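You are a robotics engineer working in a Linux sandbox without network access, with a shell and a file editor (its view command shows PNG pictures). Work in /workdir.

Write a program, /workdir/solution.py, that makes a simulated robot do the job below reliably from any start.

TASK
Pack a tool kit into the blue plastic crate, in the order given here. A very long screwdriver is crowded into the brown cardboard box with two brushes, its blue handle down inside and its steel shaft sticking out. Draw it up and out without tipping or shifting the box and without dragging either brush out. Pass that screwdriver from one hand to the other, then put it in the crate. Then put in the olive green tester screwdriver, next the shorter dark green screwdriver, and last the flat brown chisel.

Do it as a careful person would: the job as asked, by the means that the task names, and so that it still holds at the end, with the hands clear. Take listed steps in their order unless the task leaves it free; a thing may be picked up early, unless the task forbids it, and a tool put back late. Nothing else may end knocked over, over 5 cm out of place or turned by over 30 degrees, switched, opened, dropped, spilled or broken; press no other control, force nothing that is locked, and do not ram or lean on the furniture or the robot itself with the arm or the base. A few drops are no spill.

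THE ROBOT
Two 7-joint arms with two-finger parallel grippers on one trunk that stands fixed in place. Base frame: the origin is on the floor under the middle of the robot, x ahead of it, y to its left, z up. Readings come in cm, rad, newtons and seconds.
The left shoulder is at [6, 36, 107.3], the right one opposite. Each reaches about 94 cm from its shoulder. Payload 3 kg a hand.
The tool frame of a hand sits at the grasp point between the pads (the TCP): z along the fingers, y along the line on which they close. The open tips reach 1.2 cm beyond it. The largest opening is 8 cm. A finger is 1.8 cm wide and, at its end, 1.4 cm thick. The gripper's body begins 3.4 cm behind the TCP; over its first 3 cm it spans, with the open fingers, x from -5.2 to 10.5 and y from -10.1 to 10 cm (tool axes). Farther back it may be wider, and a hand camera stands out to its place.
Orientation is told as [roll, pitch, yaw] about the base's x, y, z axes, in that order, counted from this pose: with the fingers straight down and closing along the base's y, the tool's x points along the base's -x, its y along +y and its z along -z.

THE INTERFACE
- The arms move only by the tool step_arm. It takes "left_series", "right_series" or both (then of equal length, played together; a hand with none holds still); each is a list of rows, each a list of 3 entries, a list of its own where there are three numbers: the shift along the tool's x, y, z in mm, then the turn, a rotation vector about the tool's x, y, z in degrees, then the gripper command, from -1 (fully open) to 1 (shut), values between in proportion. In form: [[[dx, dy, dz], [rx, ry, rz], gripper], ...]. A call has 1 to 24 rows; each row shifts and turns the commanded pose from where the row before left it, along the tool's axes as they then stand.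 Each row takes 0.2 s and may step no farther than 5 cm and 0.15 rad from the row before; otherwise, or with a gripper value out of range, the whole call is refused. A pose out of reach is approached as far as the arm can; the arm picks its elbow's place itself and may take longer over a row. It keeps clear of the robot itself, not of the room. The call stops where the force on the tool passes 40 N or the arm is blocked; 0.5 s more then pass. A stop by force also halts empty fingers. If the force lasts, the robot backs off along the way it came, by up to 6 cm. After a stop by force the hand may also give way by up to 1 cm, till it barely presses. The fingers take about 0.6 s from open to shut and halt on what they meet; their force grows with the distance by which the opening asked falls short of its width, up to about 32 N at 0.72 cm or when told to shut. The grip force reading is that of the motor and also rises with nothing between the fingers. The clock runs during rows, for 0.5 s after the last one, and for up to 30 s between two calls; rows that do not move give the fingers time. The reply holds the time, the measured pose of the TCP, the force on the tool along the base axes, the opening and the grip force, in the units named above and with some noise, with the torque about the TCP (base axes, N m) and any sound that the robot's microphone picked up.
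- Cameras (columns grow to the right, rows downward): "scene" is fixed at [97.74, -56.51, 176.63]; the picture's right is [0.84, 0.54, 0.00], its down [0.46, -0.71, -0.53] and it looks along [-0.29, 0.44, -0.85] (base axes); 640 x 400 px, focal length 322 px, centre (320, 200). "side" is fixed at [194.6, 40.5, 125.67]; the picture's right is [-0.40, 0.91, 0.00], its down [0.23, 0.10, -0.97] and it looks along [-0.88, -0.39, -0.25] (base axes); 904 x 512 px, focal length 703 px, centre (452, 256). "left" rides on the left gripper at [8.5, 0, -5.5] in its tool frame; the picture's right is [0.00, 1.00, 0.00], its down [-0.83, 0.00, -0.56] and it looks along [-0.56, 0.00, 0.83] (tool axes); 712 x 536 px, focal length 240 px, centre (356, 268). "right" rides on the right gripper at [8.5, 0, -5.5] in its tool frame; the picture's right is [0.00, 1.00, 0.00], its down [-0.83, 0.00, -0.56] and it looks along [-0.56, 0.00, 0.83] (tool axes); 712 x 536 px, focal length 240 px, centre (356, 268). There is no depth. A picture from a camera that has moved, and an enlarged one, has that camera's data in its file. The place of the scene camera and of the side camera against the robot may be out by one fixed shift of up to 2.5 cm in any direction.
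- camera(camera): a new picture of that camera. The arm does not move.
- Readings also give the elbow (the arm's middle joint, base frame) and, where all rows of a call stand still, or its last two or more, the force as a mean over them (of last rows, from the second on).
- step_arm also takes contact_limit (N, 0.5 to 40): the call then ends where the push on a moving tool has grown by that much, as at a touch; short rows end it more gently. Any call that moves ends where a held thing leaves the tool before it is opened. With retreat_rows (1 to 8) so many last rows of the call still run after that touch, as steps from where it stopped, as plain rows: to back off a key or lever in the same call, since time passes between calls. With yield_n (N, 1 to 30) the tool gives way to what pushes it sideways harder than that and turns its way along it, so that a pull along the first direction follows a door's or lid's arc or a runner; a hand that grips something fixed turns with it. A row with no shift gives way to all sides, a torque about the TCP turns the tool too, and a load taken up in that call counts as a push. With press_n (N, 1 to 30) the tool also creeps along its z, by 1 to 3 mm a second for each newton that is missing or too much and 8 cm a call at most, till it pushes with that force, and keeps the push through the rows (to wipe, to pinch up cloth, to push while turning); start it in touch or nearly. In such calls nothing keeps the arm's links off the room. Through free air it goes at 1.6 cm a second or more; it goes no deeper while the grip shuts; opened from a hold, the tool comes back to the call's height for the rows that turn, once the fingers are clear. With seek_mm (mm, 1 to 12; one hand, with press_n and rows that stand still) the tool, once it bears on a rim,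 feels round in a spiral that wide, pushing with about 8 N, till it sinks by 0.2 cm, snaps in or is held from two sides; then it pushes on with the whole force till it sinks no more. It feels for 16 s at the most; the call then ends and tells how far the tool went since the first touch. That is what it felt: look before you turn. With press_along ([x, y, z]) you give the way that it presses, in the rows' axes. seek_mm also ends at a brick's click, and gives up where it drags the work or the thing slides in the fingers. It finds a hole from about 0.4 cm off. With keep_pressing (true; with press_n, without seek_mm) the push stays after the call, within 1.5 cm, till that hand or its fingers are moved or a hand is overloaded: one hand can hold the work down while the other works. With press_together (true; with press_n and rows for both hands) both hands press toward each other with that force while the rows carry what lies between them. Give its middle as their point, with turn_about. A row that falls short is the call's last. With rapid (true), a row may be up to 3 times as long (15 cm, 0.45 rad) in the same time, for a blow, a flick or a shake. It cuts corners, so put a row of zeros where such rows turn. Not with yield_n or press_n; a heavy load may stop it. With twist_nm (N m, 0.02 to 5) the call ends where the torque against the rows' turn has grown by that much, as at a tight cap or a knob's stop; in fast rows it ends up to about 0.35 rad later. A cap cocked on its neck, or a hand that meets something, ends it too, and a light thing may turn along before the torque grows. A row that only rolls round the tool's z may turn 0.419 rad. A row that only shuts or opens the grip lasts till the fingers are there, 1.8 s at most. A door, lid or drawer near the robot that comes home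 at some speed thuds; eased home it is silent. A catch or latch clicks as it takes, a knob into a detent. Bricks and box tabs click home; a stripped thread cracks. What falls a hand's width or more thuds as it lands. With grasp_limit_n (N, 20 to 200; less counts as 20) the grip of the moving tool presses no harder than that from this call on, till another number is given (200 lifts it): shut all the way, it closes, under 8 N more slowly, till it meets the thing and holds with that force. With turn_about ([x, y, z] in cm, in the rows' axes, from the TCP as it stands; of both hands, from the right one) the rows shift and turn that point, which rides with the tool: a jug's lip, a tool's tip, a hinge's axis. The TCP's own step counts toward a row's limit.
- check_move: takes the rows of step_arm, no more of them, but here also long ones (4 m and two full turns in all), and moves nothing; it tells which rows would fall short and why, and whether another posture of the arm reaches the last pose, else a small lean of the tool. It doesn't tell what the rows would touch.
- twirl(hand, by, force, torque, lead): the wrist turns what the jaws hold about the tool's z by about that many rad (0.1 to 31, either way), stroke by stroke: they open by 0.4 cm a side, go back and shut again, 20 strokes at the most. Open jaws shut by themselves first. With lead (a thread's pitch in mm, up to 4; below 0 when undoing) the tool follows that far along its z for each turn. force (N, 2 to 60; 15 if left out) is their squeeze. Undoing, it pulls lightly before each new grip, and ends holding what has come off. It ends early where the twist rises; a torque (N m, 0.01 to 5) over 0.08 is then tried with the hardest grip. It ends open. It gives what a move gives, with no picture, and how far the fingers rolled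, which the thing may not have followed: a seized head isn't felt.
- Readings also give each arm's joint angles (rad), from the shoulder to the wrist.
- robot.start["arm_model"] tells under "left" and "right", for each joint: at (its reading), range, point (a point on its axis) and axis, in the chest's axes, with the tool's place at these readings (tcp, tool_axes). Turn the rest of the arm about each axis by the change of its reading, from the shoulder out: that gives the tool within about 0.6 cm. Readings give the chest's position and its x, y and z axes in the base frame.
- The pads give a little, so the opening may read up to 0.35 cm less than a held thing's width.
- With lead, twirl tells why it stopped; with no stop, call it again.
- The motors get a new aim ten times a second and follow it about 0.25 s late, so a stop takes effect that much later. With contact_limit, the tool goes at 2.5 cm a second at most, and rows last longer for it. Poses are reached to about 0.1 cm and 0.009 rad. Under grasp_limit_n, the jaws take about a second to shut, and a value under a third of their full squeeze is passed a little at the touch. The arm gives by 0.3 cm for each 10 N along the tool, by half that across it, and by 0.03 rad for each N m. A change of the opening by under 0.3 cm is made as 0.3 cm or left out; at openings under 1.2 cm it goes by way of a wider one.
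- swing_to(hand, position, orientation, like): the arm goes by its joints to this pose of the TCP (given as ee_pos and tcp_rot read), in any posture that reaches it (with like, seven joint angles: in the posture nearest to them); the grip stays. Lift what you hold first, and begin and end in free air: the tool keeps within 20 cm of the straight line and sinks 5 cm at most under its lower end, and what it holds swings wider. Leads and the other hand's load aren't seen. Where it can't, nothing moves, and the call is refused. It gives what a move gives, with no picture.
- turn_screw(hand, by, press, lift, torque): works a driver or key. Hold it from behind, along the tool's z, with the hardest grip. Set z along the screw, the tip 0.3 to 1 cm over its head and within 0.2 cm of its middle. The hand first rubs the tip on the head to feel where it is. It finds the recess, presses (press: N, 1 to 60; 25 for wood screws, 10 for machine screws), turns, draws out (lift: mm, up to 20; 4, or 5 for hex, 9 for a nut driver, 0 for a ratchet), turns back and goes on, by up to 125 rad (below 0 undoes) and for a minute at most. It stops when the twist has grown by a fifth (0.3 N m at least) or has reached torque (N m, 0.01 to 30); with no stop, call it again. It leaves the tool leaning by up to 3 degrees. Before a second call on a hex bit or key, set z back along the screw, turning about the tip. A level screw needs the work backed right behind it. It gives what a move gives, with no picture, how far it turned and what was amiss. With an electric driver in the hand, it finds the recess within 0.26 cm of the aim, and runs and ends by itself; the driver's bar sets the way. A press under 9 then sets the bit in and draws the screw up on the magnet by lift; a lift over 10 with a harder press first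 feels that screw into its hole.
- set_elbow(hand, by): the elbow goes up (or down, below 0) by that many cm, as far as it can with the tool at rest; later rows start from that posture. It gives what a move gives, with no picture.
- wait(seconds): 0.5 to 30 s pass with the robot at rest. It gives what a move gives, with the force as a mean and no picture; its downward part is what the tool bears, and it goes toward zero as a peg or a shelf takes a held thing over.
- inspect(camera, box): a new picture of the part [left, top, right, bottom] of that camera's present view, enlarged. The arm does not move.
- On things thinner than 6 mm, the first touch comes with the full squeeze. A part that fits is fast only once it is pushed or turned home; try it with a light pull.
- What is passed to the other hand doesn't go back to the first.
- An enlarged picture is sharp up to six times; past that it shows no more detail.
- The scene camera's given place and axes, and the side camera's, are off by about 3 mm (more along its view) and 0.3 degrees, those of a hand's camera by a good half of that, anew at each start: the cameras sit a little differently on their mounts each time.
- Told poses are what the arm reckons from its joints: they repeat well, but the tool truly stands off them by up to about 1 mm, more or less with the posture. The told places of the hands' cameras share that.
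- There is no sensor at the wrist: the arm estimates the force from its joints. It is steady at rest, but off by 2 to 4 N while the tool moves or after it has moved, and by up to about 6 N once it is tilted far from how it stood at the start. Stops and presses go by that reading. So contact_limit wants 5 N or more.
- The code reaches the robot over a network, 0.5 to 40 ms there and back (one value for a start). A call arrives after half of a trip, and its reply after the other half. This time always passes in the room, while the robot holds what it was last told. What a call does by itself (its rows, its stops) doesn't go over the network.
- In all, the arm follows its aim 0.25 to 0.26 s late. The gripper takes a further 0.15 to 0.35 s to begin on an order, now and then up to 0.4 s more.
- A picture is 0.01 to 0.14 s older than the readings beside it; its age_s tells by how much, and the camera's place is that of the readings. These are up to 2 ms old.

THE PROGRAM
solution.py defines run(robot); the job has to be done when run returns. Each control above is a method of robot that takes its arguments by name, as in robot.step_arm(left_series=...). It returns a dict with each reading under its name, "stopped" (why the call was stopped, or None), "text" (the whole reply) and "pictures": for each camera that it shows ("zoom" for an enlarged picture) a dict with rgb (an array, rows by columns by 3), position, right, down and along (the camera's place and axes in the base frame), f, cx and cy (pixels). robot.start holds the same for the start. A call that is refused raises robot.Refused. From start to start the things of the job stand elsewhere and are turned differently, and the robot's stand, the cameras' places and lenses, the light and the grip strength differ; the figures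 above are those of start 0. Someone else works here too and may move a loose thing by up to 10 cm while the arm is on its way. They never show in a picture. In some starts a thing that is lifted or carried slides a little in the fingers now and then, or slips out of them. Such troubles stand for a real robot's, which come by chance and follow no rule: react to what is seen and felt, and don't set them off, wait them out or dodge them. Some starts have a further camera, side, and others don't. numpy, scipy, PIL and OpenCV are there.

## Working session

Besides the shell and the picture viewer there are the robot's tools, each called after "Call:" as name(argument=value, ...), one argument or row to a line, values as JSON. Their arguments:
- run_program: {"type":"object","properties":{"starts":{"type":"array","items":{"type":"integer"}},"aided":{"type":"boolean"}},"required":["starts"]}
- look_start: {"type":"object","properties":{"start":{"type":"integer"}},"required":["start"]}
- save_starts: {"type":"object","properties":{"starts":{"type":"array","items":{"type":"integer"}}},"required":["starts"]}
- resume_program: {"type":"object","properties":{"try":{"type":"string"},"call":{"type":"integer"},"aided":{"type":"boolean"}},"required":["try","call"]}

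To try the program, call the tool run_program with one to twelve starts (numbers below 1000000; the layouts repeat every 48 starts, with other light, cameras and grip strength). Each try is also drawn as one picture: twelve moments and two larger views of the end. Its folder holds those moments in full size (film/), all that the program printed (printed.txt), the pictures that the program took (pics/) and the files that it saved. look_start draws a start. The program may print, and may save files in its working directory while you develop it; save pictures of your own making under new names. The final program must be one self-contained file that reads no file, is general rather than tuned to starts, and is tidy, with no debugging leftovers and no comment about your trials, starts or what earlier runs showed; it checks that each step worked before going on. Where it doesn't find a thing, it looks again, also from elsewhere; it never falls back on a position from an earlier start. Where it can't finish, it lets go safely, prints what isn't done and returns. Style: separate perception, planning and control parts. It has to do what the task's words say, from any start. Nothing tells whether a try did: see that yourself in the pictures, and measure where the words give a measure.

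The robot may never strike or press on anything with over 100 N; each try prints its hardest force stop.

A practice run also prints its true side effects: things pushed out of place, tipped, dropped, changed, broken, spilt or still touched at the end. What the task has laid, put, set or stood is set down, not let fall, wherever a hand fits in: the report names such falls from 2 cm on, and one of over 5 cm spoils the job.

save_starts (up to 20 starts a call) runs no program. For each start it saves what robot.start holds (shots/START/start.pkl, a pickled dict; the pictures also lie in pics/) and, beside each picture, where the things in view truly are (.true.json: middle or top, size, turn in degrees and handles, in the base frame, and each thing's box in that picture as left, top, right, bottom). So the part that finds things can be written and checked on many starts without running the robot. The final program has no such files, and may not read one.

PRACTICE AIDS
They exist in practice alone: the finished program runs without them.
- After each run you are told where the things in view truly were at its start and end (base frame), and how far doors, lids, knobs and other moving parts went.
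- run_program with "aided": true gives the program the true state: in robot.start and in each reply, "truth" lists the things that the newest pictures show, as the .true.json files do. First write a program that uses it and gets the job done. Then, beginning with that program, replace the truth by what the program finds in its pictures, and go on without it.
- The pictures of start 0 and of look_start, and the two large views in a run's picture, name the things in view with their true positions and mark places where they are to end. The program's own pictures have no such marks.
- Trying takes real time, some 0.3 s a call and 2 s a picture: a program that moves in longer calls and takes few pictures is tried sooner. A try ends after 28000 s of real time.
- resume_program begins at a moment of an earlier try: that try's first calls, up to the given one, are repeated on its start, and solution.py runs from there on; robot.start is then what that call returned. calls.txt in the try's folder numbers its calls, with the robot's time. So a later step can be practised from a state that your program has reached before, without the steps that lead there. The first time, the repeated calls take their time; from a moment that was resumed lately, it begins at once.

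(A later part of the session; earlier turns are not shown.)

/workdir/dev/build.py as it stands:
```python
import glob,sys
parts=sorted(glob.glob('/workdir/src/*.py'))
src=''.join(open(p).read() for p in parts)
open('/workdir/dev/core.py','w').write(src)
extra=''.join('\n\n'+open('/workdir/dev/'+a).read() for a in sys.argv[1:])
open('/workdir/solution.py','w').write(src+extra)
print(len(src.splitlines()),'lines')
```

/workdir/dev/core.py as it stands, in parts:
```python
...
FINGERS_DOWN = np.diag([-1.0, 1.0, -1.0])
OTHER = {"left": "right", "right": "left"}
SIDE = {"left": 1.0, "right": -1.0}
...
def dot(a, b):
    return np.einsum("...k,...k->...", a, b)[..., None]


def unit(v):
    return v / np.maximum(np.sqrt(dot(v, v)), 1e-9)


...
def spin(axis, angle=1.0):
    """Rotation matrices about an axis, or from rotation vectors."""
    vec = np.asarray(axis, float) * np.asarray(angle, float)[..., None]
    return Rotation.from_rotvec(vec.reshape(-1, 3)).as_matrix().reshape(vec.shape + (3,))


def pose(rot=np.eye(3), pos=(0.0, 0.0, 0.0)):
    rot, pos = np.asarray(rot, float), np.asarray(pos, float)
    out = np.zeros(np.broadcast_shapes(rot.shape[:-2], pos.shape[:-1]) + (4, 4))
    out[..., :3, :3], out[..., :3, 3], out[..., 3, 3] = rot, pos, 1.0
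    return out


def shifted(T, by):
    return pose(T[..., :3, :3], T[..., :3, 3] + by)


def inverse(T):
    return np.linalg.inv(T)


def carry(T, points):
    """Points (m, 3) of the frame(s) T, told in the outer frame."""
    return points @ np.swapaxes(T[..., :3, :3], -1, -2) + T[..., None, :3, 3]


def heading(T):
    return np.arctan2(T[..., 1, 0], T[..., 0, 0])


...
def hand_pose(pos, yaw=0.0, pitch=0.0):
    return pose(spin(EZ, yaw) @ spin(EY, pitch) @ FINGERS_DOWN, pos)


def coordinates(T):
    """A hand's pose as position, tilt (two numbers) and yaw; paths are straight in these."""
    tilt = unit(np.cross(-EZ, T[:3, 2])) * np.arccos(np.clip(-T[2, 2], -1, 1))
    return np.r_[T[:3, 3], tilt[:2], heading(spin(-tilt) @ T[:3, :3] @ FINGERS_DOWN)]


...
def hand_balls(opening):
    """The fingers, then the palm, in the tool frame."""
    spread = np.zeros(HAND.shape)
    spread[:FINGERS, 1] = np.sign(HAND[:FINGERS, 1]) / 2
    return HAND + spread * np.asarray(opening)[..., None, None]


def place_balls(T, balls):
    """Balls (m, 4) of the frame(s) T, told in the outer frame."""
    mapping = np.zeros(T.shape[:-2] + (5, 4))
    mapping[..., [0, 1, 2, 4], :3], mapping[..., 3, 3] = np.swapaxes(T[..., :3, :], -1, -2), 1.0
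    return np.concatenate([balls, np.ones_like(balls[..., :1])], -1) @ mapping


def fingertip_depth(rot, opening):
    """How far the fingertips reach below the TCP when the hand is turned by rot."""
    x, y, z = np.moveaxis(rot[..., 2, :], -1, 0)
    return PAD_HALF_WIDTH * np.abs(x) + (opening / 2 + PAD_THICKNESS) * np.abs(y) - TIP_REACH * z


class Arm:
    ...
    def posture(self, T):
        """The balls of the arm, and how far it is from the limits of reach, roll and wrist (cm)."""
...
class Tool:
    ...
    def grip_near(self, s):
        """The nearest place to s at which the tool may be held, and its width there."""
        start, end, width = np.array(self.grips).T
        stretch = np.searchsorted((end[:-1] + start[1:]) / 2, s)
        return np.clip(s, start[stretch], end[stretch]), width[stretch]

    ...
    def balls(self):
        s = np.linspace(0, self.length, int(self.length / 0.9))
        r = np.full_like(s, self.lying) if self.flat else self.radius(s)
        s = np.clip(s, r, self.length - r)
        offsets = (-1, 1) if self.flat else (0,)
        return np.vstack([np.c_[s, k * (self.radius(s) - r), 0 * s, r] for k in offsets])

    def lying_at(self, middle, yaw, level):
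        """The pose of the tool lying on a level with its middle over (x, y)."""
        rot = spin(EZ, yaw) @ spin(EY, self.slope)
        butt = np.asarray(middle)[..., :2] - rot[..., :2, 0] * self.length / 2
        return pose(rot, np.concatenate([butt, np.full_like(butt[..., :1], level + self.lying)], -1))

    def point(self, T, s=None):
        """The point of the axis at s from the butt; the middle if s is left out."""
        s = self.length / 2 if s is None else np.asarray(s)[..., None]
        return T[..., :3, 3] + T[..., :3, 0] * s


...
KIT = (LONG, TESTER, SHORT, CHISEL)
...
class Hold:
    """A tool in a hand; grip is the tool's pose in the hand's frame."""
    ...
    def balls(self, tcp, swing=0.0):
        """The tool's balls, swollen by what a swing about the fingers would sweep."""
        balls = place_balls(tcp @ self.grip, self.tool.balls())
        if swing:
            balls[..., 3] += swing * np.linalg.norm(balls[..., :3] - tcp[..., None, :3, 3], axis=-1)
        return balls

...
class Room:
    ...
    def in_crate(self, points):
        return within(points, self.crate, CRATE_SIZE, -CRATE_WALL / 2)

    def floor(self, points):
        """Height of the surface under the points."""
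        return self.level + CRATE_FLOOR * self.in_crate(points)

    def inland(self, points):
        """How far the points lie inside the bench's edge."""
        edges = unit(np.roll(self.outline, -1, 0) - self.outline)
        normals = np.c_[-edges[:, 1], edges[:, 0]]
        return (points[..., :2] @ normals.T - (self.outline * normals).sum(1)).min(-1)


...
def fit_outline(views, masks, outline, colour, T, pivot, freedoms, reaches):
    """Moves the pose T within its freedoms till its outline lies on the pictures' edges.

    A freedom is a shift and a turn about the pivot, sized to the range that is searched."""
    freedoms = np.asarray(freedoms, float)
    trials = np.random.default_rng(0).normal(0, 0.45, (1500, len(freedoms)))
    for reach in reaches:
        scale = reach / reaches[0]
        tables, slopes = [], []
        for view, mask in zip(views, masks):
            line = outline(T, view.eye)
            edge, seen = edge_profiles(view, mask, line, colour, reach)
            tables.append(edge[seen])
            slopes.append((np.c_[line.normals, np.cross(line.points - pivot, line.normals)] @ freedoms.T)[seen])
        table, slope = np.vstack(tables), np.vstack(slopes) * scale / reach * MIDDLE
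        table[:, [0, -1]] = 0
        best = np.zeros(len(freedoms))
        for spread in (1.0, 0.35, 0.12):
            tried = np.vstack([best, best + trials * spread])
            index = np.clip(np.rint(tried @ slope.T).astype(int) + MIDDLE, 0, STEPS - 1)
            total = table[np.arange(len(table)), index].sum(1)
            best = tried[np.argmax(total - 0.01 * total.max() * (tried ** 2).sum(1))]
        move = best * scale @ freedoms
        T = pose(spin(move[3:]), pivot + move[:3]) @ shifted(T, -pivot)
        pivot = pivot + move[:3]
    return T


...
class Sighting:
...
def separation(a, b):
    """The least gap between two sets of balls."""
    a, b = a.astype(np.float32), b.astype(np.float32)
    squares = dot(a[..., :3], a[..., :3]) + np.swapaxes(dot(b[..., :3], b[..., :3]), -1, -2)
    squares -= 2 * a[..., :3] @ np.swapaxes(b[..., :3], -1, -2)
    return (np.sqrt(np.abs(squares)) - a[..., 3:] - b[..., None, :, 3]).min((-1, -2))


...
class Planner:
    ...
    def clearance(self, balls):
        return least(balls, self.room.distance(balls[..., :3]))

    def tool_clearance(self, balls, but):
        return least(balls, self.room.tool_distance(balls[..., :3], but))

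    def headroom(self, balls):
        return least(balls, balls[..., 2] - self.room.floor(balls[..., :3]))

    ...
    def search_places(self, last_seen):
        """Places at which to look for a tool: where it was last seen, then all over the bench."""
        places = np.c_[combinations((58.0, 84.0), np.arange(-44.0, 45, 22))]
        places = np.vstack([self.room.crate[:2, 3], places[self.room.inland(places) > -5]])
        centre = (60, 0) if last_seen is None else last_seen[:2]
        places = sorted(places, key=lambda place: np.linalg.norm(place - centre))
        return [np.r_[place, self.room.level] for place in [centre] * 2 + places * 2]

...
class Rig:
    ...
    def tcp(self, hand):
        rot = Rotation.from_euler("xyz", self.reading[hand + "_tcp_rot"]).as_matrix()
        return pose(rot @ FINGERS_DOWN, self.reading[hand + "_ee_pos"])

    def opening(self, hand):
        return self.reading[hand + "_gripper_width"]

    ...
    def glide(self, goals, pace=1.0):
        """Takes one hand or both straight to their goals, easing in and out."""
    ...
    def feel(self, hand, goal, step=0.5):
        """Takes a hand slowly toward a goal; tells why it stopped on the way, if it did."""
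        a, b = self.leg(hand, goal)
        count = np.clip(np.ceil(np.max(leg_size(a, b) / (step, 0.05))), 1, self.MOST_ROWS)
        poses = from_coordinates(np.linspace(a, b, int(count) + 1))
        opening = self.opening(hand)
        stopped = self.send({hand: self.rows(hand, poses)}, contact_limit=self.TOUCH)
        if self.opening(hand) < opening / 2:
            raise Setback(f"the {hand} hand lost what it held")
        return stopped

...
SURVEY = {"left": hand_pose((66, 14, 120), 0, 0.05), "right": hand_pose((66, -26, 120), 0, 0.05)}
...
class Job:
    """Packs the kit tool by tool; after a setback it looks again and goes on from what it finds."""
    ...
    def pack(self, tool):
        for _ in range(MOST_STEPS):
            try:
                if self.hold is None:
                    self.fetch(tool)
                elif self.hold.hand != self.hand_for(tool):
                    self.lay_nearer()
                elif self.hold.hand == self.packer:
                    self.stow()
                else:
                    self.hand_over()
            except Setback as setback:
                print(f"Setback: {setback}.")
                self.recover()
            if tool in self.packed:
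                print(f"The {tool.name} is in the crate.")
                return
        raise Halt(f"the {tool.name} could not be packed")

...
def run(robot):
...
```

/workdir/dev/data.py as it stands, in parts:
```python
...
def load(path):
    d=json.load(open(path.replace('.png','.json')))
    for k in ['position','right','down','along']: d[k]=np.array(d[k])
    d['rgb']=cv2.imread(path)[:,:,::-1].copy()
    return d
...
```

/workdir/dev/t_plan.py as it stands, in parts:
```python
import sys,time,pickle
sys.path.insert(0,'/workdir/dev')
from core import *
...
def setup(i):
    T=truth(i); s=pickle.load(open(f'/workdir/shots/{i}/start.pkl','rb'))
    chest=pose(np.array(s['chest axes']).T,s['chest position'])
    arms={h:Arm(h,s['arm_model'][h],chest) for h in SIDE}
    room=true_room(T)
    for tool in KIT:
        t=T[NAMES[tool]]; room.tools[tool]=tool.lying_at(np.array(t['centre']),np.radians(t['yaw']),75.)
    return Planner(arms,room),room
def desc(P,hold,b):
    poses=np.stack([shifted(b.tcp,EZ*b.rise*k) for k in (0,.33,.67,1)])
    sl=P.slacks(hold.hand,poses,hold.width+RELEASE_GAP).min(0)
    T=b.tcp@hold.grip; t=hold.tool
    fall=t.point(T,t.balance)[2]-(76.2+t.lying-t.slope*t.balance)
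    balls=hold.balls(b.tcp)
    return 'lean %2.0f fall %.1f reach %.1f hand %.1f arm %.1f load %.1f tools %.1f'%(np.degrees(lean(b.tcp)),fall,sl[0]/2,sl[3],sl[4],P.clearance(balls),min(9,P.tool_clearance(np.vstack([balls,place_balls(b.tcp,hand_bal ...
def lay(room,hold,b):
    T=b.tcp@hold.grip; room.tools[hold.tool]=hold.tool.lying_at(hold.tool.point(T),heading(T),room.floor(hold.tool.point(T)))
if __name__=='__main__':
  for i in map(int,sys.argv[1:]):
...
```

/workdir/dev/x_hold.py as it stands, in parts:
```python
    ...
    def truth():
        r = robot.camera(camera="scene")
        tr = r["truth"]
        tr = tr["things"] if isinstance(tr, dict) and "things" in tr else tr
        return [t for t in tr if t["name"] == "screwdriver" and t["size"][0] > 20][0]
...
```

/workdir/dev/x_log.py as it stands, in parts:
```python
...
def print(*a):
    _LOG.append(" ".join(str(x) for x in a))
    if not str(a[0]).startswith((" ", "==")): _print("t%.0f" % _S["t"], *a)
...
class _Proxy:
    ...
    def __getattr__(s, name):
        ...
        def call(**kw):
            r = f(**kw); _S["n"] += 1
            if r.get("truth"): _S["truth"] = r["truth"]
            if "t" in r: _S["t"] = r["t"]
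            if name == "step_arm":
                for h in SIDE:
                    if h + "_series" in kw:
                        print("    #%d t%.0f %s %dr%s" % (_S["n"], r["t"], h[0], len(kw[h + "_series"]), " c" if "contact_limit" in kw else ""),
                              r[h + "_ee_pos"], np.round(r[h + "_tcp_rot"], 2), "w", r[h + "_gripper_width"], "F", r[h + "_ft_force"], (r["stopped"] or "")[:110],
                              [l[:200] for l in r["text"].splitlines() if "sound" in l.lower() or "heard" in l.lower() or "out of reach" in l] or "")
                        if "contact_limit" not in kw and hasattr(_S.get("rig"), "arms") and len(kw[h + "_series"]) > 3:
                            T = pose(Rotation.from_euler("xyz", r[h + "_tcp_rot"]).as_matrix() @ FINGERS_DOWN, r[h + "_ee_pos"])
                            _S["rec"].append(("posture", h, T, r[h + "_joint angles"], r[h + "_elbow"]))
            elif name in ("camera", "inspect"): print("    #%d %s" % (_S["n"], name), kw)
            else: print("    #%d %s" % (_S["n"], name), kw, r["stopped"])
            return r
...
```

Call:
run_program(
  starts=[12,4,18,27,6,22,3,20,36,0,2,5],
  aided=true,
)

```text
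start 12: the program ran to its end; ended at 27 s after 17 calls; force stops 0; side effects: none; picture: runs/013_start12/film.png
truly, at the start (base frame, cm): screwdriver middle [76.7, -30.6, 76.1], turned -90.0 degrees; resale crate top [83.0, 20.4, 76.2], turned -168.0 degrees; tester screwdriver middle [52.1, -1.9, 75.7], turned -31.0 degrees; screwdriver middle [59.4, -16.9, 75.8], turned -104.0 degrees; cold chisel middle [57.7, -37.8, 75.5], turned 70.0 degrees; box middle [98.7, -31.9, 82.5], turned 172.0 degrees
truly, at the end (base frame, cm): screwdriver middle [76.7, -30.6, 76.1], turned -90.0 degrees; resale crate top [83.0, 20.4, 76.2], turned -168.0 degrees; tester screwdriver middle [52.1, -1.9, 75.7], turned -31.0 degrees; screwdriver middle [59.4, -16.9, 75.8], turned -104.0 degrees; cold chisel middle [57.7, -37.8, 75.5], turned 70.0 degrees; box middle [98.7, -31.9, 82.5], turned 172.0 degrees; plastic crate middle [83.0, 20.4, 83.5], turned -168.0 degrees
t8 Traceback (most recent call last):
  File "solution.py", line 2004, in run
    try: _run(_Proxy(robot))
         ~~~~^^^^^^^^^^^^^^^
  File "solution.py", line 1920, in run
    job.pack(tool)
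    ~~~~~~~~^^^^^^
  File "solution.py", line 1880, in pack
    self.fetch(tool)
    ~~~~~~~~~~^^^^^^
  File "solution.py", line 1974, in g
    out = f(*a, **k)
  File "solution.py", line 1754, in fetch
    expected = self.locate(tool)
  File "solution.py", line 1647, in locate
    for target in self.planner.search_places(self.last_seen.get(tool)):
                  ~~~~~~~~~~~~~~~~~~~~~~~~~~^^^^^^^^^^^^^^^^^^^^^^^^^^
  File "solution.py", line 1338, in search_places
    places = np.vstack([self.room.crate[:2, 3], places[self.room.inland(places) > -5]])
    return _nx.concatenate(arrs, 0, dtype=dtype, casting=casting)
           ~~~~~~~~~~~~~~~^^^^^^^^^^^^^^^^^^^^^^^^^^^^^^^^^^^^^^^
ValueError: all the input array dimensions except for the concatenation axis must match exactly, but along dimension 1, the array at index 0 has size 2 and the array at index 1 has size 10

start 4: the program ran to its end; ended at 31 s after 17 calls; force stops 0; side effects: none; picture: runs/013_start4/film.png
truly, at the start (base frame, cm): screwdriver middle [76.7, -30.6, 76.1], turned -90.0 degrees; resale crate top [86.3, 27.3, 76.2], turned -178.0 degrees; tester screwdriver middle [58.5, -9.0, 75.7], turned -168.0 degrees; screwdriver middle [66.5, -15.1, 75.8], turned -162.0 degrees; cold chisel middle [55.6, -28.5, 75.5], turned -117.0 degrees; box middle [84.7, -1.0, 82.7], turned -66.0 degrees
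truly, at the end (base frame, cm): screwdriver middle [76.7, -30.6, 76.1], turned -90.0 degrees; resale crate top [86.3, 27.3, 76.2], turned -178.0 degrees; tester screwdriver middle [58.5, -9.0, 75.7], turned -168.0 degrees; screwdriver middle [66.5, -15.1, 75.8], turned -162.0 degrees; cold chisel middle [55.6, -28.5, 75.5], turned -117.0 degrees; box middle [84.7, -1.0, 82.7], turned -66.0 degrees; hand brush middle [82.2, 4.6, 89.6], turned -66.0 degrees; wire brush middle [86.6, 4.6, 86.3], turned -66.0 degrees
t8 Traceback (most recent call last):
  File "solution.py", line 2004, in run
    try: _run(_Proxy(robot))
         ~~~~^^^^^^^^^^^^^^^
  File "solution.py", line 1920, in run
    job.pack(tool)
    ~~~~~~~~^^^^^^
  File "solution.py", line 1880, in pack
    self.fetch(tool)
    ~~~~~~~~~~^^^^^^
  File "solution.py", line 1974, in g
    out = f(*a, **k)
  File "solution.py", line 1754, in fetch
    expected = self.locate(tool)
  File "solution.py", line 1647, in locate
    for target in self.planner.search_places(self.last_seen.get(tool)):
                  ~~~~~~~~~~~~~~~~~~~~~~~~~~^^^^^^^^^^^^^^^^^^^^^^^^^^
  File "solution.py", line 1338, in search_places
    places = np.vstack([self.room.crate[:2, 3], places[self.room.inland(places) > -5]])
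    return _nx.concatenate(arrs, 0, dtype=dtype, casting=casting)
           ~~~~~~~~~~~~~~~^^^^^^^^^^^^^^^^^^^^^^^^^^^^^^^^^^^^^^^
ValueError: all the input array dimensions except for the concatenation axis must match exactly, but along dimension 1, the array at index 0 has size 2 and the array at index 1 has size 10

start 18: the program ran to its end; ended at 30 s after 17 calls; force stops 0; side effects: none; picture: runs/013_start18/film.png
truly, at the start (base frame, cm): screwdriver middle [81.9, -30.3, 76.0], turned -86.0 degrees; resale crate top [85.9, 23.6, 76.2], turned 162.0 degrees; tester screwdriver middle [64.3, -17.1, 75.7], turned -4.0 degrees; screwdriver middle [66.9, -11.1, 75.8], turned 171.0 degrees; cold chisel middle [59.4, -25.0, 75.5], turned 164.0 degrees; box middle [93.0, -16.1, 82.5], turned 49.0 degrees
truly, at the end (base frame, cm): screwdriver middle [81.9, -30.3, 76.0], turned -86.0 degrees; resale crate top [85.9, 23.6, 76.2], turned 162.0 degrees; tester screwdriver middle [64.3, -17.1, 75.7], turned -4.0 degrees; screwdriver middle [66.9, -11.1, 75.8], turned 171.0 degrees; cold chisel middle [59.4, -25.0, 75.5], turned 164.0 degrees; box middle [93.0, -16.1, 82.5], turned 49.0 degrees; hand brush middle [89.0, -20.7, 89.4], turned 49.0 degrees; wire brush middle [87.8, -16.0, 86.2], turned 18.0 degrees
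t8 Traceback (most recent call last):
  File "solution.py", line 2004, in run
    try: _run(_Proxy(robot))
         ~~~~^^^^^^^^^^^^^^^
  File "solution.py", line 1920, in run
    job.pack(tool)
    ~~~~~~~~^^^^^^
  File "solution.py", line 1880, in pack
    self.fetch(tool)
    ~~~~~~~~~~^^^^^^
  File "solution.py", line 1974, in g
    out = f(*a, **k)
  File "solution.py", line 1754, in fetch
    expected = self.locate(tool)
  File "solution.py", line 1647, in locate
    for target in self.planner.search_places(self.last_seen.get(tool)):
                  ~~~~~~~~~~~~~~~~~~~~~~~~~~^^^^^^^^^^^^^^^^^^^^^^^^^^
  File "solution.py", line 1338, in search_places
    places = np.vstack([self.room.crate[:2, 3], places[self.room.inland(places) > -5]])
    return _nx.concatenate(arrs, 0, dtype=dtype, casting=casting)
           ~~~~~~~~~~~~~~~^^^^^^^^^^^^^^^^^^^^^^^^^^^^^^^^^^^^^^^
ValueError: all the input array dimensions except for the concatenation axis must match exactly, but along dimension 1, the array at index 0 has size 2 and the array at index 1 has size 10

start 27: the program ran to its end; ended at 30 s after 17 calls; force stops 0; side effects: none; picture: runs/013_start27/film.png
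truly, at the start (base frame, cm): screwdriver middle [81.7, -30.6, 76.1], turned -90.0 degrees; resale crate top [98.3, 26.5, 76.2], turned -176.0 degrees; tester screwdriver middle [55.0, -13.9, 75.7], turned -74.0 degrees; screwdriver middle [65.7, -8.3, 75.8], turned 93.0 degrees; cold chisel middle [58.5, -34.7, 75.5], turned -168.0 degrees; box middle [103.2, -8.2, 82.5], turned 101.0 degrees
truly, at the end (base frame, cm): screwdriver middle [81.7, -30.6, 76.1], turned -90.0 degrees; resale crate top [98.3, 26.5, 76.2], turned -176.0 degrees; tester screwdriver middle [55.0, -13.9, 75.7], turned -74.0 degrees; screwdriver middle [65.7, -8.3, 75.8], turned 93.0 degrees; cold chisel middle [58.5, -34.7, 75.5], turned -168.0 degrees; box middle [103.2, -8.2, 82.5], turned 101.0 degrees
t8 Traceback (most recent call last):
  File "solution.py", line 2004, in run
    try: _run(_Proxy(robot))
         ~~~~^^^^^^^^^^^^^^^
  File "solution.py", line 1920, in run
    job.pack(tool)
    ~~~~~~~~^^^^^^
  File "solution.py", line 1880, in pack
    self.fetch(tool)
    ~~~~~~~~~~^^^^^^
  File "solution.py", line 1974, in g
    out = f(*a, **k)
  File "solution.py", line 1754, in fetch
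    expected = self.locate(tool)
  File "solution.py", line 1647, in locate
    for target in self.planner.search_places(self.last_seen.get(tool)):
                  ~~~~~~~~~~~~~~~~~~~~~~~~~~^^^^^^^^^^^^^^^^^^^^^^^^^^
  File "solution.py", line 1338, in search_places
    places = np.vstack([self.room.crate[:2, 3], places[self.room.inland(places) > -5]])
    return _nx.concatenate(arrs, 0, dtype=dtype, casting=casting)
           ~~~~~~~~~~~~~~~^^^^^^^^^^^^^^^^^^^^^^^^^^^^^^^^^^^^^^^
ValueError: all the input array dimensions except for the concatenation axis must match exactly, but along dimension 1, the array at index 0 has size 2 and the array at index 1 has size 10

start 6: the program ran to its end; ended at 27 s after 17 calls; force stops 0; side effects: none; picture: runs/013_start6/film.png
truly, at the start (base frame, cm): screwdriver middle [81.7, -25.6, 76.1], turned -90.0 degrees; resale crate top [78.7, 27.4, 76.2], turned 88.0 degrees; tester screwdriver middle [57.7, 14.9, 75.7], turned 76.0 degrees; screwdriver middle [63.2, -9.3, 75.8], turned -39.0 degrees; cold chisel middle [62.6, -23.3, 75.5], turned -18.0 degrees; box middle [99.5, -9.1, 82.5], turned 135.0 degrees
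truly, at the end (base frame, cm): screwdriver middle [81.7, -25.6, 76.1], turned -90.0 degrees; resale crate top [78.7, 27.4, 76.2], turned 88.0 degrees; tester screwdriver middle [57.7, 14.9, 75.7], turned 76.0 degrees; screwdriver middle [63.2, -9.3, 75.8], turned -39.0 degrees; cold chisel middle [62.6, -23.3, 75.5], turned -18.0 degrees; box middle [99.5, -9.1, 82.5], turned 135.0 degrees; plastic crate middle [78.7, 27.4, 83.5], turned 88.0 degrees
t8 Traceback (most recent call last):
  File "solution.py", line 2004, in run
    try: _run(_Proxy(robot))
         ~~~~^^^^^^^^^^^^^^^
  File "solution.py", line 1920, in run
    job.pack(tool)
    ~~~~~~~~^^^^^^
  File "solution.py", line 1880, in pack
    self.fetch(tool)
    ~~~~~~~~~~^^^^^^
  File "solution.py", line 1974, in g
    out = f(*a, **k)
  File "solution.py", line 1754, in fetch
    expected = self.locate(tool)
  File "solution.py", line 1647, in locate
    for target in self.planner.search_places(self.last_seen.get(tool)):
                  ~~~~~~~~~~~~~~~~~~~~~~~~~~^^^^^^^^^^^^^^^^^^^^^^^^^^
  File "solution.py", line 1338, in search_places
    places = np.vstack([self.room.crate[:2, 3], places[self.room.inland(places) > -5]])
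    return _nx.concatenate(arrs, 0, dtype=dtype, casting=casting)
           ~~~~~~~~~~~~~~~^^^^^^^^^^^^^^^^^^^^^^^^^^^^^^^^^^^^^^^
ValueError: all the input array dimensions except for the concatenation axis must match exactly, but along dimension 1, the array at index 0 has size 2 and the array at index 1 has size 10

start 22: the program ran to its end; ended at 27 s after 17 calls; force stops 0; side effects: none; picture: runs/013_start22/film.png
truly, at the start (base frame, cm): screwdriver middle [68.0, -26.8, 76.0], turned -83.0 degrees; resale crate top [78.7, 29.3, 76.2], turned 104.0 degrees; tester screwdriver middle [54.1, -1.5, 75.7], turned -53.0 degrees; screwdriver middle [66.2, -6.3, 75.8], turned -174.0 degrees; cold chisel middle [73.4, 0.9, 75.5], turned -150.0 degrees; box middle [85.1, -23.2, 82.5], turned 49.0 degrees; hand brush middle [80.5, -27.6, 89.2], turned 48.0 degrees; wire brush middle [78.9, -23.9, 86.0], turned 51.0 degrees
truly, at the end (base frame, cm): screwdriver middle [68.0, -26.8, 76.0], turned -83.0 degrees; resale crate top [78.7, 29.3, 76.2], turned 104.0 degrees; tester screwdriver middle [54.1, -1.5, 75.7], turned -53.0 degrees; screwdriver middle [66.2, -6.3, 75.8], turned -174.0 degrees; cold chisel middle [73.4, 0.9, 75.5], turned -150.0 degrees; box middle [85.1, -23.2, 82.5], turned 49.0 degrees; hand brush middle [80.5, -27.6, 89.2], turned 48.0 degrees; wire brush middle [78.9, -23.9, 86.0], turned 51.0 degrees; plastic crate middle [78.7, 29.3, 83.5], turned 104.0 degrees
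t8 Traceback (most recent call last):
  File "solution.py", line 2004, in run
    try: _run(_Proxy(robot))
         ~~~~^^^^^^^^^^^^^^^
  File "solution.py", line 1920, in run
    job.pack(tool)
    ~~~~~~~~^^^^^^
  File "solution.py", line 1880, in pack
    self.fetch(tool)
    ~~~~~~~~~~^^^^^^
  File "solution.py", line 1974, in g
    out = f(*a, **k)
  File "solution.py", line 1754, in fetch
    expected = self.locate(tool)
  File "solution.py", line 1647, in locate
    for target in self.planner.search_places(self.last_seen.get(tool)):
                  ~~~~~~~~~~~~~~~~~~~~~~~~~~^^^^^^^^^^^^^^^^^^^^^^^^^^
  File "solution.py", line 1338, in search_places
    places = np.vstack([self.room.crate[:2, 3], places[self.room.inland(places) > -5]])
    return _nx.concatenate(arrs, 0, dtype=dtype, casting=casting)
           ~~~~~~~~~~~~~~~^^^^^^^^^^^^^^^^^^^^^^^^^^^^^^^^^^^^^^^
ValueError: all the input array dimensions except for the concatenation axis must match exactly, but along dimension 1, the array at index 0 has size 2 and the array at index 1 has size 10

start 3: the program ran to its end; ended at 32 s after 17 calls; force stops 0; side effects: none; picture: runs/013_start3/film.png
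truly, at the start (base frame, cm): screwdriver middle [80.4, -30.9, 76.0], turned -71.0 degrees; resale crate top [96.7, 28.0, 76.2], turned -174.0 degrees; tester screwdriver middle [58.7, 4.7, 75.7], turned -178.0 degrees; screwdriver middle [71.1, -10.0, 75.8], turned 165.0 degrees; cold chisel middle [61.5, -35.5, 75.5], turned -127.0 degrees; box middle [89.8, -8.7, 82.5], turned -122.0 degrees
truly, at the end (base frame, cm): screwdriver middle [80.4, -30.9, 76.0], turned -71.0 degrees; resale crate top [96.7, 28.0, 76.2], turned -174.0 degrees; tester screwdriver middle [58.7, 4.7, 75.7], turned -178.0 degrees; screwdriver middle [71.1, -10.0, 75.8], turned 165.0 degrees; cold chisel middle [61.5, -35.5, 75.5], turned -127.0 degrees; box middle [89.8, -8.7, 82.5], turned -122.0 degrees; hand brush middle [93.0, -3.5, 89.4], turned -122.0 degrees
t8 Traceback (most recent call last):
  File "solution.py", line 2004, in run
    try: _run(_Proxy(robot))
         ~~~~^^^^^^^^^^^^^^^
  File "solution.py", line 1920, in run
    job.pack(tool)
    ~~~~~~~~^^^^^^
  File "solution.py", line 1880, in pack
    self.fetch(tool)
    ~~~~~~~~~~^^^^^^
  File "solution.py", line 1974, in g
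    out = f(*a, **k)
  File "solution.py", line 1754, in fetch
    expected = self.locate(tool)
  File "solution.py", line 1647, in locate
    for target in self.planner.search_places(self.last_seen.get(tool)):
                  ~~~~~~~~~~~~~~~~~~~~~~~~~~^^^^^^^^^^^^^^^^^^^^^^^^^^
  File "solution.py", line 1338, in search_places
    places = np.vstack([self.room.crate[:2, 3], places[self.room.inland(places) > -5]])
    return _nx.concatenate(arrs, 0, dtype=dtype, casting=casting)
           ~~~~~~~~~~~~~~~^^^^^^^^^^^^^^^^^^^^^^^^^^^^^^^^^^^^^^^
ValueError: all the input array dimensions except for the concatenation axis must match exactly, but along dimension 1, the array at index 0 has size 2 and the array at index 1 has size 10

start 20: the program ran to its end; ended at 32 s after 17 calls; force stops 0; side effects: none; picture: runs/013_start20/film.png
truly, at the start (base frame, cm): screwdriver middle [71.7, -30.6, 76.1], turned -90.0 degrees; resale crate top [70.0, 30.7, 76.2], turned -178.0 degrees; tester screwdriver middle [58.6, 0.6, 75.7], turned -142.0 degrees; screwdriver middle [50.2, -15.9, 75.8], turned 136.0 degrees; cold chisel middle [47.3, -37.9, 75.5], turned -77.0 degrees; box middle [83.7, -26.5, 82.5], turned 101.0 degrees; hand brush middle [84.9, -32.5, 89.4], turned 101.0 degrees; plastic crate middle [70.0, 30.7, 83.5], turned -178.0 degrees; wire brush middle [80.3, -32.1, 86.1], turned 99.0 degrees
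truly, at the end (base frame, cm): screwdriver middle [71.7, -30.6, 76.1], turned -90.0 degrees; resale crate top [70.0, 30.7, 76.2], turned -178.0 degrees; tester screwdriver middle [58.6, 0.6, 75.7], turned -142.0 degrees; screwdriver middle [50.2, -15.9, 75.8], turned 136.0 degrees; cold chisel middle [47.3, -37.9, 75.5], turned -77.0 degrees; box middle [83.7, -26.5, 82.5], turned 101.0 degrees; hand brush middle [84.9, -32.5, 89.4], turned 101.0 degrees; wire brush middle [80.3, -32.1, 86.1], turned 99.0 degrees; plastic crate middle [70.0, 30.7, 83.5], turned -178.0 degrees
t9 Traceback (most recent call last):
  File "solution.py", line 2004, in run
    try: _run(_Proxy(robot))
         ~~~~^^^^^^^^^^^^^^^
  File "solution.py", line 1920, in run
    job.pack(tool)
    ~~~~~~~~^^^^^^
  File "solution.py", line 1880, in pack
    self.fetch(tool)
    ~~~~~~~~~~^^^^^^
  File "solution.py", line 1974, in g
    out = f(*a, **k)
  File "solution.py", line 1754, in fetch
    expected = self.locate(tool)
  File "solution.py", line 1647, in locate
    for target in self.planner.search_places(self.last_seen.get(tool)):
                  ~~~~~~~~~~~~~~~~~~~~~~~~~~^^^^^^^^^^^^^^^^^^^^^^^^^^
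  File "solution.py", line 1338, in search_places
    places = np.vstack([self.room.crate[:2, 3], places[self.room.inland(places) > -5]])
    return _nx.concatenate(arrs, 0, dtype=dtype, casting=casting)
           ~~~~~~~~~~~~~~~^^^^^^^^^^^^^^^^^^^^^^^^^^^^^^^^^^^^^^^
ValueError: all the input array dimensions except for the concatenation axis must match exactly, but along dimension 1, the array at index 0 has size 2 and the array at index 1 has size 10

start 36: the program ran to its end; ended at 28 s after 17 calls; force stops 0; side effects: none; picture: runs/013_start36/film.png
truly, at the start (base frame, cm): screwdriver middle [76.0, -22.4, 76.0], turned -83.0 degrees; resale crate top [81.5, 28.0, 76.2], turned -178.0 degrees; tester screwdriver middle [58.4, 6.0, 75.7], turned -32.0 degrees; screwdriver middle [53.9, -1.9, 75.8], turned 180.0 degrees; cold chisel middle [52.6, -22.8, 75.5], turned 178.0 degrees; box middle [84.0, -9.0, 82.5], turned 77.0 degrees; hand brush middle [82.8, -14.6, 89.2], turned 77.0 degrees
truly, at the end (base frame, cm): screwdriver middle [76.0, -22.4, 76.0], turned -83.0 degrees; resale crate top [81.5, 28.0, 76.2], turned -178.0 degrees; tester screwdriver middle [58.4, 6.0, 75.7], turned -32.0 degrees; screwdriver middle [53.9, -1.9, 75.8], turned 180.0 degrees; cold chisel middle [52.6, -22.8, 75.5], turned 178.0 degrees; box middle [84.0, -9.0, 82.5], turned 77.0 degrees; hand brush middle [82.8, -14.6, 89.2], turned 77.0 degrees; wire brush middle [79.0, -12.4, 85.9], turned 67.0 degrees; plastic crate middle [81.5, 28.0, 83.5], turned -178.0 degrees
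t8 Traceback (most recent call last):
  File "solution.py", line 2004, in run
    try: _run(_Proxy(robot))
         ~~~~^^^^^^^^^^^^^^^
  File "solution.py", line 1920, in run
    job.pack(tool)
    ~~~~~~~~^^^^^^
  File "solution.py", line 1880, in pack
    self.fetch(tool)
    ~~~~~~~~~~^^^^^^
  File "solution.py", line 1974, in g
    out = f(*a, **k)
  File "solution.py", line 1754, in fetch
    expected = self.locate(tool)
  File "solution.py", line 1647, in locate
    for target in self.planner.search_places(self.last_seen.get(tool)):
                  ~~~~~~~~~~~~~~~~~~~~~~~~~~^^^^^^^^^^^^^^^^^^^^^^^^^^
  File "solution.py", line 1338, in search_places
    places = np.vstack([self.room.crate[:2, 3], places[self.room.inland(places) > -5]])
    return _nx.concatenate(arrs, 0, dtype=dtype, casting=casting)
           ~~~~~~~~~~~~~~~^^^^^^^^^^^^^^^^^^^^^^^^^^^^^^^^^^^^^^^
ValueError: all the input array dimensions except for the concatenation axis must match exactly, but along dimension 1, the array at index 0 has size 2 and the array at index 1 has size 10

start 0: the program ran to its end; ended at 33 s after 17 calls; force stops 0; side effects: none; picture: runs/013_start0/film.png
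truly, at the start (base frame, cm): screwdriver middle [81.7, -30.6, 76.1], turned -90.0 degrees; resale crate top [90.3, 24.7, 76.2], turned -166.0 degrees; tester screwdriver middle [71.6, -8.6, 75.7], turned 43.0 degrees; screwdriver middle [58.2, -15.2, 75.8], turned 177.0 degrees; cold chisel middle [58.2, -36.9, 75.5], turned 118.0 degrees; box middle [103.4, -27.0, 82.5], turned 36.0 degrees
truly, at the end (base frame, cm): screwdriver middle [81.7, -30.6, 76.1], turned -90.0 degrees; resale crate top [90.3, 24.7, 76.2], turned -166.0 degrees; tester screwdriver middle [71.6, -8.6, 75.7], turned 43.0 degrees; screwdriver middle [58.2, -15.2, 75.8], turned 177.0 degrees; cold chisel middle [58.2, -36.9, 75.5], turned 118.0 degrees; box middle [103.4, -27.0, 82.5], turned 36.0 degrees
t9 Traceback (most recent call last):
  File "solution.py", line 2004, in run
    try: _run(_Proxy(robot))
         ~~~~^^^^^^^^^^^^^^^
  File "solution.py", line 1920, in run
    job.pack(tool)
    ~~~~~~~~^^^^^^
  File "solution.py", line 1880, in pack
    self.fetch(tool)
    ~~~~~~~~~~^^^^^^
  File "solution.py", line 1974, in g
    out = f(*a, **k)
  File "solution.py", line 1754, in fetch
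    expected = self.locate(tool)
  File "solution.py", line 1647, in locate
    for target in self.planner.search_places(self.last_seen.get(tool)):
                  ~~~~~~~~~~~~~~~~~~~~~~~~~~^^^^^^^^^^^^^^^^^^^^^^^^^^
  File "solution.py", line 1338, in search_places
    places = np.vstack([self.room.crate[:2, 3], places[self.room.inland(places) > -5]])
    return _nx.concatenate(arrs, 0, dtype=dtype, casting=casting)
           ~~~~~~~~~~~~~~~^^^^^^^^^^^^^^^^^^^^^^^^^^^^^^^^^^^^^^^
ValueError: all the input array dimensions except for the concatenation axis must match exactly, but along dimension 1, the array at index 0 has size 2 and the array at index 1 has size 10

start 2: the program ran to its end; ended at 31 s after 17 calls; force stops 0; side effects: none; picture: runs/013_start2/film.png
truly, at the start (base frame, cm): screwdriver middle [81.7, -20.6, 76.1], turned -90.0 degrees; resale crate top [90.4, 33.0, 76.2], turned -107.0 degrees; tester screwdriver middle [55.1, 18.2, 75.7], turned 87.0 degrees; screwdriver middle [70.9, -7.2, 75.8], turned 179.0 degrees; cold chisel middle [60.9, 5.2, 75.5], turned -58.0 degrees; box middle [109.1, -11.8, 82.5], turned -72.0 degrees
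truly, at the end (base frame, cm): screwdriver middle [81.7, -20.6, 76.1], turned -90.0 degrees; resale crate top [90.4, 33.0, 76.2], turned -107.0 degrees; tester screwdriver middle [55.1, 18.2, 75.7], turned 87.0 degrees; screwdriver middle [70.9, -7.2, 75.8], turned 179.0 degrees; cold chisel middle [60.9, 5.2, 75.5], turned -58.0 degrees; box middle [109.1, -11.8, 82.5], turned -72.0 degrees
t9 Traceback (most recent call last):
  File "solution.py", line 2004, in run
    try: _run(_Proxy(robot))
         ~~~~^^^^^^^^^^^^^^^
  File "solution.py", line 1920, in run
    job.pack(tool)
    ~~~~~~~~^^^^^^
  File "solution.py", line 1880, in pack
    self.fetch(tool)
    ~~~~~~~~~~^^^^^^
  File "solution.py", line 1974, in g
    out = f(*a, **k)
  File "solution.py", line 1754, in fetch
    expected = self.locate(tool)
  File "solution.py", line 1647, in locate
    for target in self.planner.search_places(self.last_seen.get(tool)):
                  ~~~~~~~~~~~~~~~~~~~~~~~~~~^^^^^^^^^^^^^^^^^^^^^^^^^^
  File "solution.py", line 1338, in search_places
    places = np.vstack([self.room.crate[:2, 3], places[self.room.inland(places) > -5]])
    return _nx.concatenate(arrs, 0, dtype=dtype, casting=casting)
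           ~~~~~~~~~~~~~~~^^^^^^^^^^^^^^^^^^^^^^^^^^^^^^^^^^^^^^^
ValueError: all the input array dimensions except for the concatenation axis must match exactly, but along dimension 1, the array at index 0 has size 2 and the array at index 1 has size 10

start 5: the program ran to its end; ended at 32 s after 17 calls; force stops 0; side effects: none; picture: runs/013_start5/film.png
truly, at the start (base frame, cm): screwdriver middle [81.7, -25.6, 76.1], turned -90.0 degrees; resale crate top [95.4, 30.0, 76.2], turned -176.0 degrees; tester screwdriver middle [67.1, -21.7, 75.7], turned -36.0 degrees; screwdriver middle [68.5, -9.5, 75.8], turned 98.0 degrees; cold chisel middle [63.1, -34.0, 75.5], turned -70.0 degrees; box middle [102.7, -12.0, 82.5], turned 47.0 degrees
truly, at the end (base frame, cm): screwdriver middle [81.7, -25.6, 76.1], turned -90.0 degrees; resale crate top [95.4, 30.0, 76.2], turned -176.0 degrees; tester screwdriver middle [67.1, -21.7, 75.7], turned -36.0 degrees; screwdriver middle [68.5, -9.5, 75.8], turned 98.0 degrees; cold chisel middle [63.1, -34.0, 75.5], turned -70.0 degrees; box middle [102.7, -12.0, 82.5], turned 47.0 degrees
t9 Traceback (most recent call last):
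  File "solution.py", line 2004, in run
    try: _run(_Proxy(robot))
         ~~~~^^^^^^^^^^^^^^^
  File "solution.py", line 1920, in run
    job.pack(tool)
    ~~~~~~~~^^^^^^
  File "solution.py", line 1880, in pack
    self.fetch(tool)
    ~~~~~~~~~~^^^^^^
  File "solution.py", line 1974, in g
    out = f(*a, **k)
  File "solution.py", line 1754, in fetch
    expected = self.locate(tool)
  File "solution.py", line 1647, in locate
    for target in self.planner.search_places(self.last_seen.get(tool)):
                  ~~~~~~~~~~~~~~~~~~~~~~~~~~^^^^^^^^^^^^^^^^^^^^^^^^^^
  File "solution.py", line 1338, in search_places
    places = np.vstack([self.room.crate[:2, 3], places[self.room.inland(places) > -5]])
    return _nx.concatenate(arrs, 0, dtype=dtype, casting=casting)
           ~~~~~~~~~~~~~~~^^^^^^^^^^^^^^^^^^^^^^^^^^^^^^^^^^^^^^^
ValueError: all the input array dimensions except for the concatenation axis must match exactly, but along dimension 1, the array at index 0 has size 2 and the array at index 1 has size 10
```

```bash
cd /workdir && sed -i 's/places = np.c_\[combinations((58.0, 84.0), np.arange(-44.0, 45, 22))\]/places = np.column_stack(combinations((58.0, 84.0), np.arange(-44.0, 45, 22)))/' src/c_planning.py
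cat > dev/fake.py <<'EOF'
"""Kinematic stand-in for the robot; perception is stubbed with the truth. usage: fake.py [-v] [-t] layouts"""
import sys,time,pickle,copy,traceback
sys.path.insert(0,'/workdir/dev')
import core
from t_plan import *
ARGS=sys.argv[1:]; V='-v' in ARGS; TROUBLE='-t' in ARGS
class Fake:
    class Refused(Exception): pass
    def __init__(s,i,seed):
        s.P,s.room=setup(i%48); s.start=pickle.load(open(f'/workdir/shots/{i%48}/start.pkl','rb')); s.rng=np.random.default_rng(seed)
        s.T={h:hand_pose(s.start[h+'_ee_pos']) for h in SIDE}; s.w={h:8. for h in SIDE}; s.T0=dict(s.T)
        s.held={}; s.falls={}; s.log=[]; s.worst={'hand':99,'arm':99,'load':99,'other':99,'reach':99}; s.n=0; s.t=0; s.moved=set(); s.last=0
    def note(s,*a):
        s.log.append(' '.join(map(str,a)))
        if V: print('   ',*a)
    def reply(s,stopped=None):
        r={'stopped':stopped,'pictures':{},'t':s.t}
        for h in SIDE:
            r[h+'_ee_pos']=s.T[h][:3,3].copy(); r[h+'_tcp_rot']=Rotation.from_matrix(s.T[h][:3,:3]@FINGERS_DOWN).as_euler('xyz'); r[h+'_gripper_width']=s.w[h]
            r[h+'_elbow']=s.P.arms[h].posture(s.T[h])[0][-4,:3]
        return r
    def pic(s,c):
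        p=dict(s.start['pictures'][c])
        if c in SIDE:
            M=s.T[c]@inverse(s.T0[c]); p['position']=carry(M,np.array([p['position']],float))[0]
            for k in ('right','down','along'): p[k]=M[:3,:3]@p[k]
        return p
    def camera(s,camera): return dict(s.reply(),pictures={camera:s.pic(camera)})
    def inspect(s,camera,box): return dict(s.reply(),pictures={'zoom':s.pic(camera)})
    def set_elbow(s,hand,by): return s.reply()
    def drop(s,h,why):
        hold=s.held.pop(h); tool=hold.tool
        if any(o.tool is tool for o in s.held.values()): return
        T=s.T[h]@hold.grip; mid=tool.point(T); fl=s.room.floor(mid)
        fall=tool.point(T,tool.balance)[2]-(fl+tool.lying-tool.slope*tool.balance); yaw=heading(T)
        for k in range(200):
            j=(fall>4)*(1+k/10); L=tool.lying_at(mid+s.rng.normal(0,j*1.2,3),yaw+s.rng.normal(0,0.3*j),0); L=tool.lying_at(tool.point(L),heading(L),s.room.floor(tool.point(L)))
            if not j or s.P.clearance(place_balls(L,tool.balls()))>0: break
        s.room.tools[tool]=L; s.falls[tool]=fall
        s.note(why,tool.name,h,'fall %.1f'%fall,'crate' if s.room.in_crate(tool.point(L)) else 'bench')
    def close(s,h):
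        cands=[(t,T) for t,T in s.room.tools.items()]+[(o.tool,s.T[o.hand]@o.grip) for o in s.held.values() if o.hand!=h]
        for tool,T in cands:
            G=inverse(s.T[h])@T; a=-dot(G[:3,3],G[:3,0])[0]; p=tool.point(G,a)
            if 0<a<tool.length and abs(p[1])<s.w[h]/2 and np.hypot(p[0],p[2])<1.6:
                d=unit(G[:3,0]*(1,0,1)); ax=np.cross(G[:3,0],d); R=spin(unit(ax),np.arcsin(np.linalg.norm(ax)))
                G=pose(R,p*(1,0,1))@shifted(G,-p)
                s.held[h]=Hold(h,tool,G); s.room.tools.pop(tool,None); s.w[h]=float(tool.grip_near(a)[1]); s.note('grasp',tool.name,h,'%.1f'%a); return
        s.w[h]=0.; s.note('empty grasp')
    def step_arm(s,left_series=None,right_series=None,contact_limit=None):
        s.n+=1; series={h:r for h,r in (('left',left_series),('right',right_series)) if r}; s.t+=0.5
        for k in range(len(next(iter(series.values())))):
            s.t+=0.2
            for h,rows in series.items():
                assert len(rows)<=24; sh,tu,g=rows[k]; assert np.linalg.norm(sh)<=50 and np.linalg.norm(tu)<=8.59 and -1<=g<=1,(sh,tu,g)
                T=s.T[h]@pose(spin(np.radians(tu)),np.array(sh)/10); want=(1-g)*4
                arm,lim=s.P.arms[h].posture(T); s.worst['reach']=min(s.worst['reach'],lim[0])
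                low=T[2,3]-fingertip_depth(T[:3,:3],s.w[h])-s.room.floor(T[:3,3])
                if h in s.held: low=min(low,s.P.headroom(s.held[h].balls(T))+0.3)
                if low<-0.05 and T[2,3]<s.T[h][2,3]:
                    if not contact_limit: s.note('RAM')
                    return s.reply('contact')
                if lim[0]<-1 : s.note('out of reach'); continue
                s.T[h]=T
                if h in s.held and want>s.w[h]: s.drop(h,'release')
                if h not in s.held:
                    if want==0 and s.w[h]>0: s.close(h)
                    else: s.w[h]=want
                body=place_balls(T,hand_balls(s.w[h]))
                for key,v in (('hand',s.P.clearance(body)),('arm',s.P.clearance(arm)),('load',s.P.clearance(s.held[h].balls(T)) if h in s.held else 99),('other',separation(np.vstack([body,arm]),s.P.arms[OTHER[h]].body(s.T[OTHER[h]],s.w[OTHER[h]])))):
                    s.worst[key]=min(s.worst[key],v)
                if TROUBLE:
                    if h in s.held and len(s.held)==1 and np.linalg.norm(sh)>1 and s.rng.random()<0.003:
                        s.drop(h,'SLIP'); s.w[h]=0.; return s.reply('the held thing left the tool')
                    for tool,L in list(s.room.tools.items()):
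                        if tool not in s.moved and h not in s.held and np.linalg.norm(tool.point(L,tool.balance)-T[:3,3])<7:
                            s.moved.add(tool)
                            if s.rng.random()<0.15 and not s.room.in_crate(tool.point(L)):
                                for _ in range(50):
                                    a=s.rng.uniform(0,6.28); M=shifted(L,s.rng.uniform(4,10)*np.array([np.cos(a),np.sin(a),0])); b=place_balls(M,tool.balls())
                                    if s.P.clearance(b)>0.5 and s.room.inland(b).min()>1 and s.P.tool_clearance(b,tool)>0.5: s.room.tools[tool]=M; s.note('MOVED',tool.name); break
        return s.reply()
def main(i):
    F=Fake(i,i)
    def room(self,shift):
        self.rig.glide({h:SURVEY[h] for h in SIDE}); r=copy.deepcopy(F.room); r.tools={}; return r
    def sight(views,room,tool,centre,span):
        T=F.room.tools.get(tool)
        return [Sighting(T.copy(),0.7,1.)] if T is not None and (np.abs(tool.point(T)-centre)[:2]<span).all() else []
    core.Job.survey_from=room; core.sight_tool=sight
    core.sight_again=lambda v,room,tool,T: sight([v],room,tool,tool.point(T),17)
    core.sight_held=lambda v,hold,tcp: Sighting(tcp@F.held[hold.hand].grip if hold.hand in F.held else tcp,0.7,1.)
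    core.seek_crate=lambda v,T,*a,**k:(T.copy(),0.8); core.crate_match=lambda v,T:0.8
    out=[]; core.print=lambda *a:(out.append(' '.join(a)),V and print(*a))
    t0=time.time()
    try: core.run(F)
    except Exception: out.append('CRASH '+traceback.format_exc()[-600:])
    ok=[t in F.room.tools and F.room.in_crate(t.point(F.room.tools[t])) for t in KIT]
    print('%3d'%i,'ok  ' if all(ok) and max(F.falls.values())<5 else 'FAIL','falls',' '.join('%.1f'%F.falls.get(t,99) for t in KIT),' '.join('%s %.1f'%kv for kv in F.worst.items()),'grasps',sum(l.startswith('grasp') for l in F.log),'t%.0f cpu%.0f'%(F.t,time.time()-t0),
          *['\n      '+l for l in dict.fromkeys(out) if 'is in the crate' not in l and not (TROUBLE and ('left the tool' in l or 'lost what' in l or 'closed to 0' in l))],*['\n      '+l for l in dict.fromkeys(F.log) if l[:3] in('RAM','out') or (l[:4]=='SLIP' and 'crate' in l)],flush=True)
if __name__=='__main__':
    for a in ARGS:
        if a[0]!='-':
            for i in (range(*map(int,a.split(':'))) if ':' in a else [int(a)]): main(i)
EOF
cat > dev/fk.sh <<'EOF'
#!/bin/bash
# usage: fk.sh from to [flags]
export OMP_NUM_THREADS=1 OPENBLAS_NUM_THREADS=1
python3 /workdir/dev/fake.py $3 $1:$2:2 > /tmp/fa.txt 2>&1 &
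python3 /workdir/dev/fake.py $3 $(($1+1)):$2:2 > /tmp/fb.txt 2>&1
wait; cat /tmp/fa.txt /tmp/fb.txt
EOF
chmod +x dev/fk.sh; python3 dev/build.py x_log.py; python3 dev/fake.py -v 12
```

```text
1925 lines
    grasp long screwdriver right 26.2
    grasp long screwdriver left 6.0
    release long screwdriver left fall 0.4 crate
The long screwdriver is in the crate.
    grasp tester screwdriver left 3.8
    release tester screwdriver left fall 0.1 crate
The tester screwdriver is in the crate.
    grasp short screwdriver left 2.9
    release short screwdriver left fall 0.2 crate
The short screwdriver is in the crate.
    grasp chisel right 4.7
    release chisel right fall 0.1 bench
    grasp chisel left 7.2
    release chisel left fall 0.7 crate
The chisel is in the crate.
 12 ok   falls 0.4 0.1 0.2 0.7 hand 1.0 arm 2.5 load 1.5 other 5.1 reach 1.8 grasps 6 t231 cpu23
```

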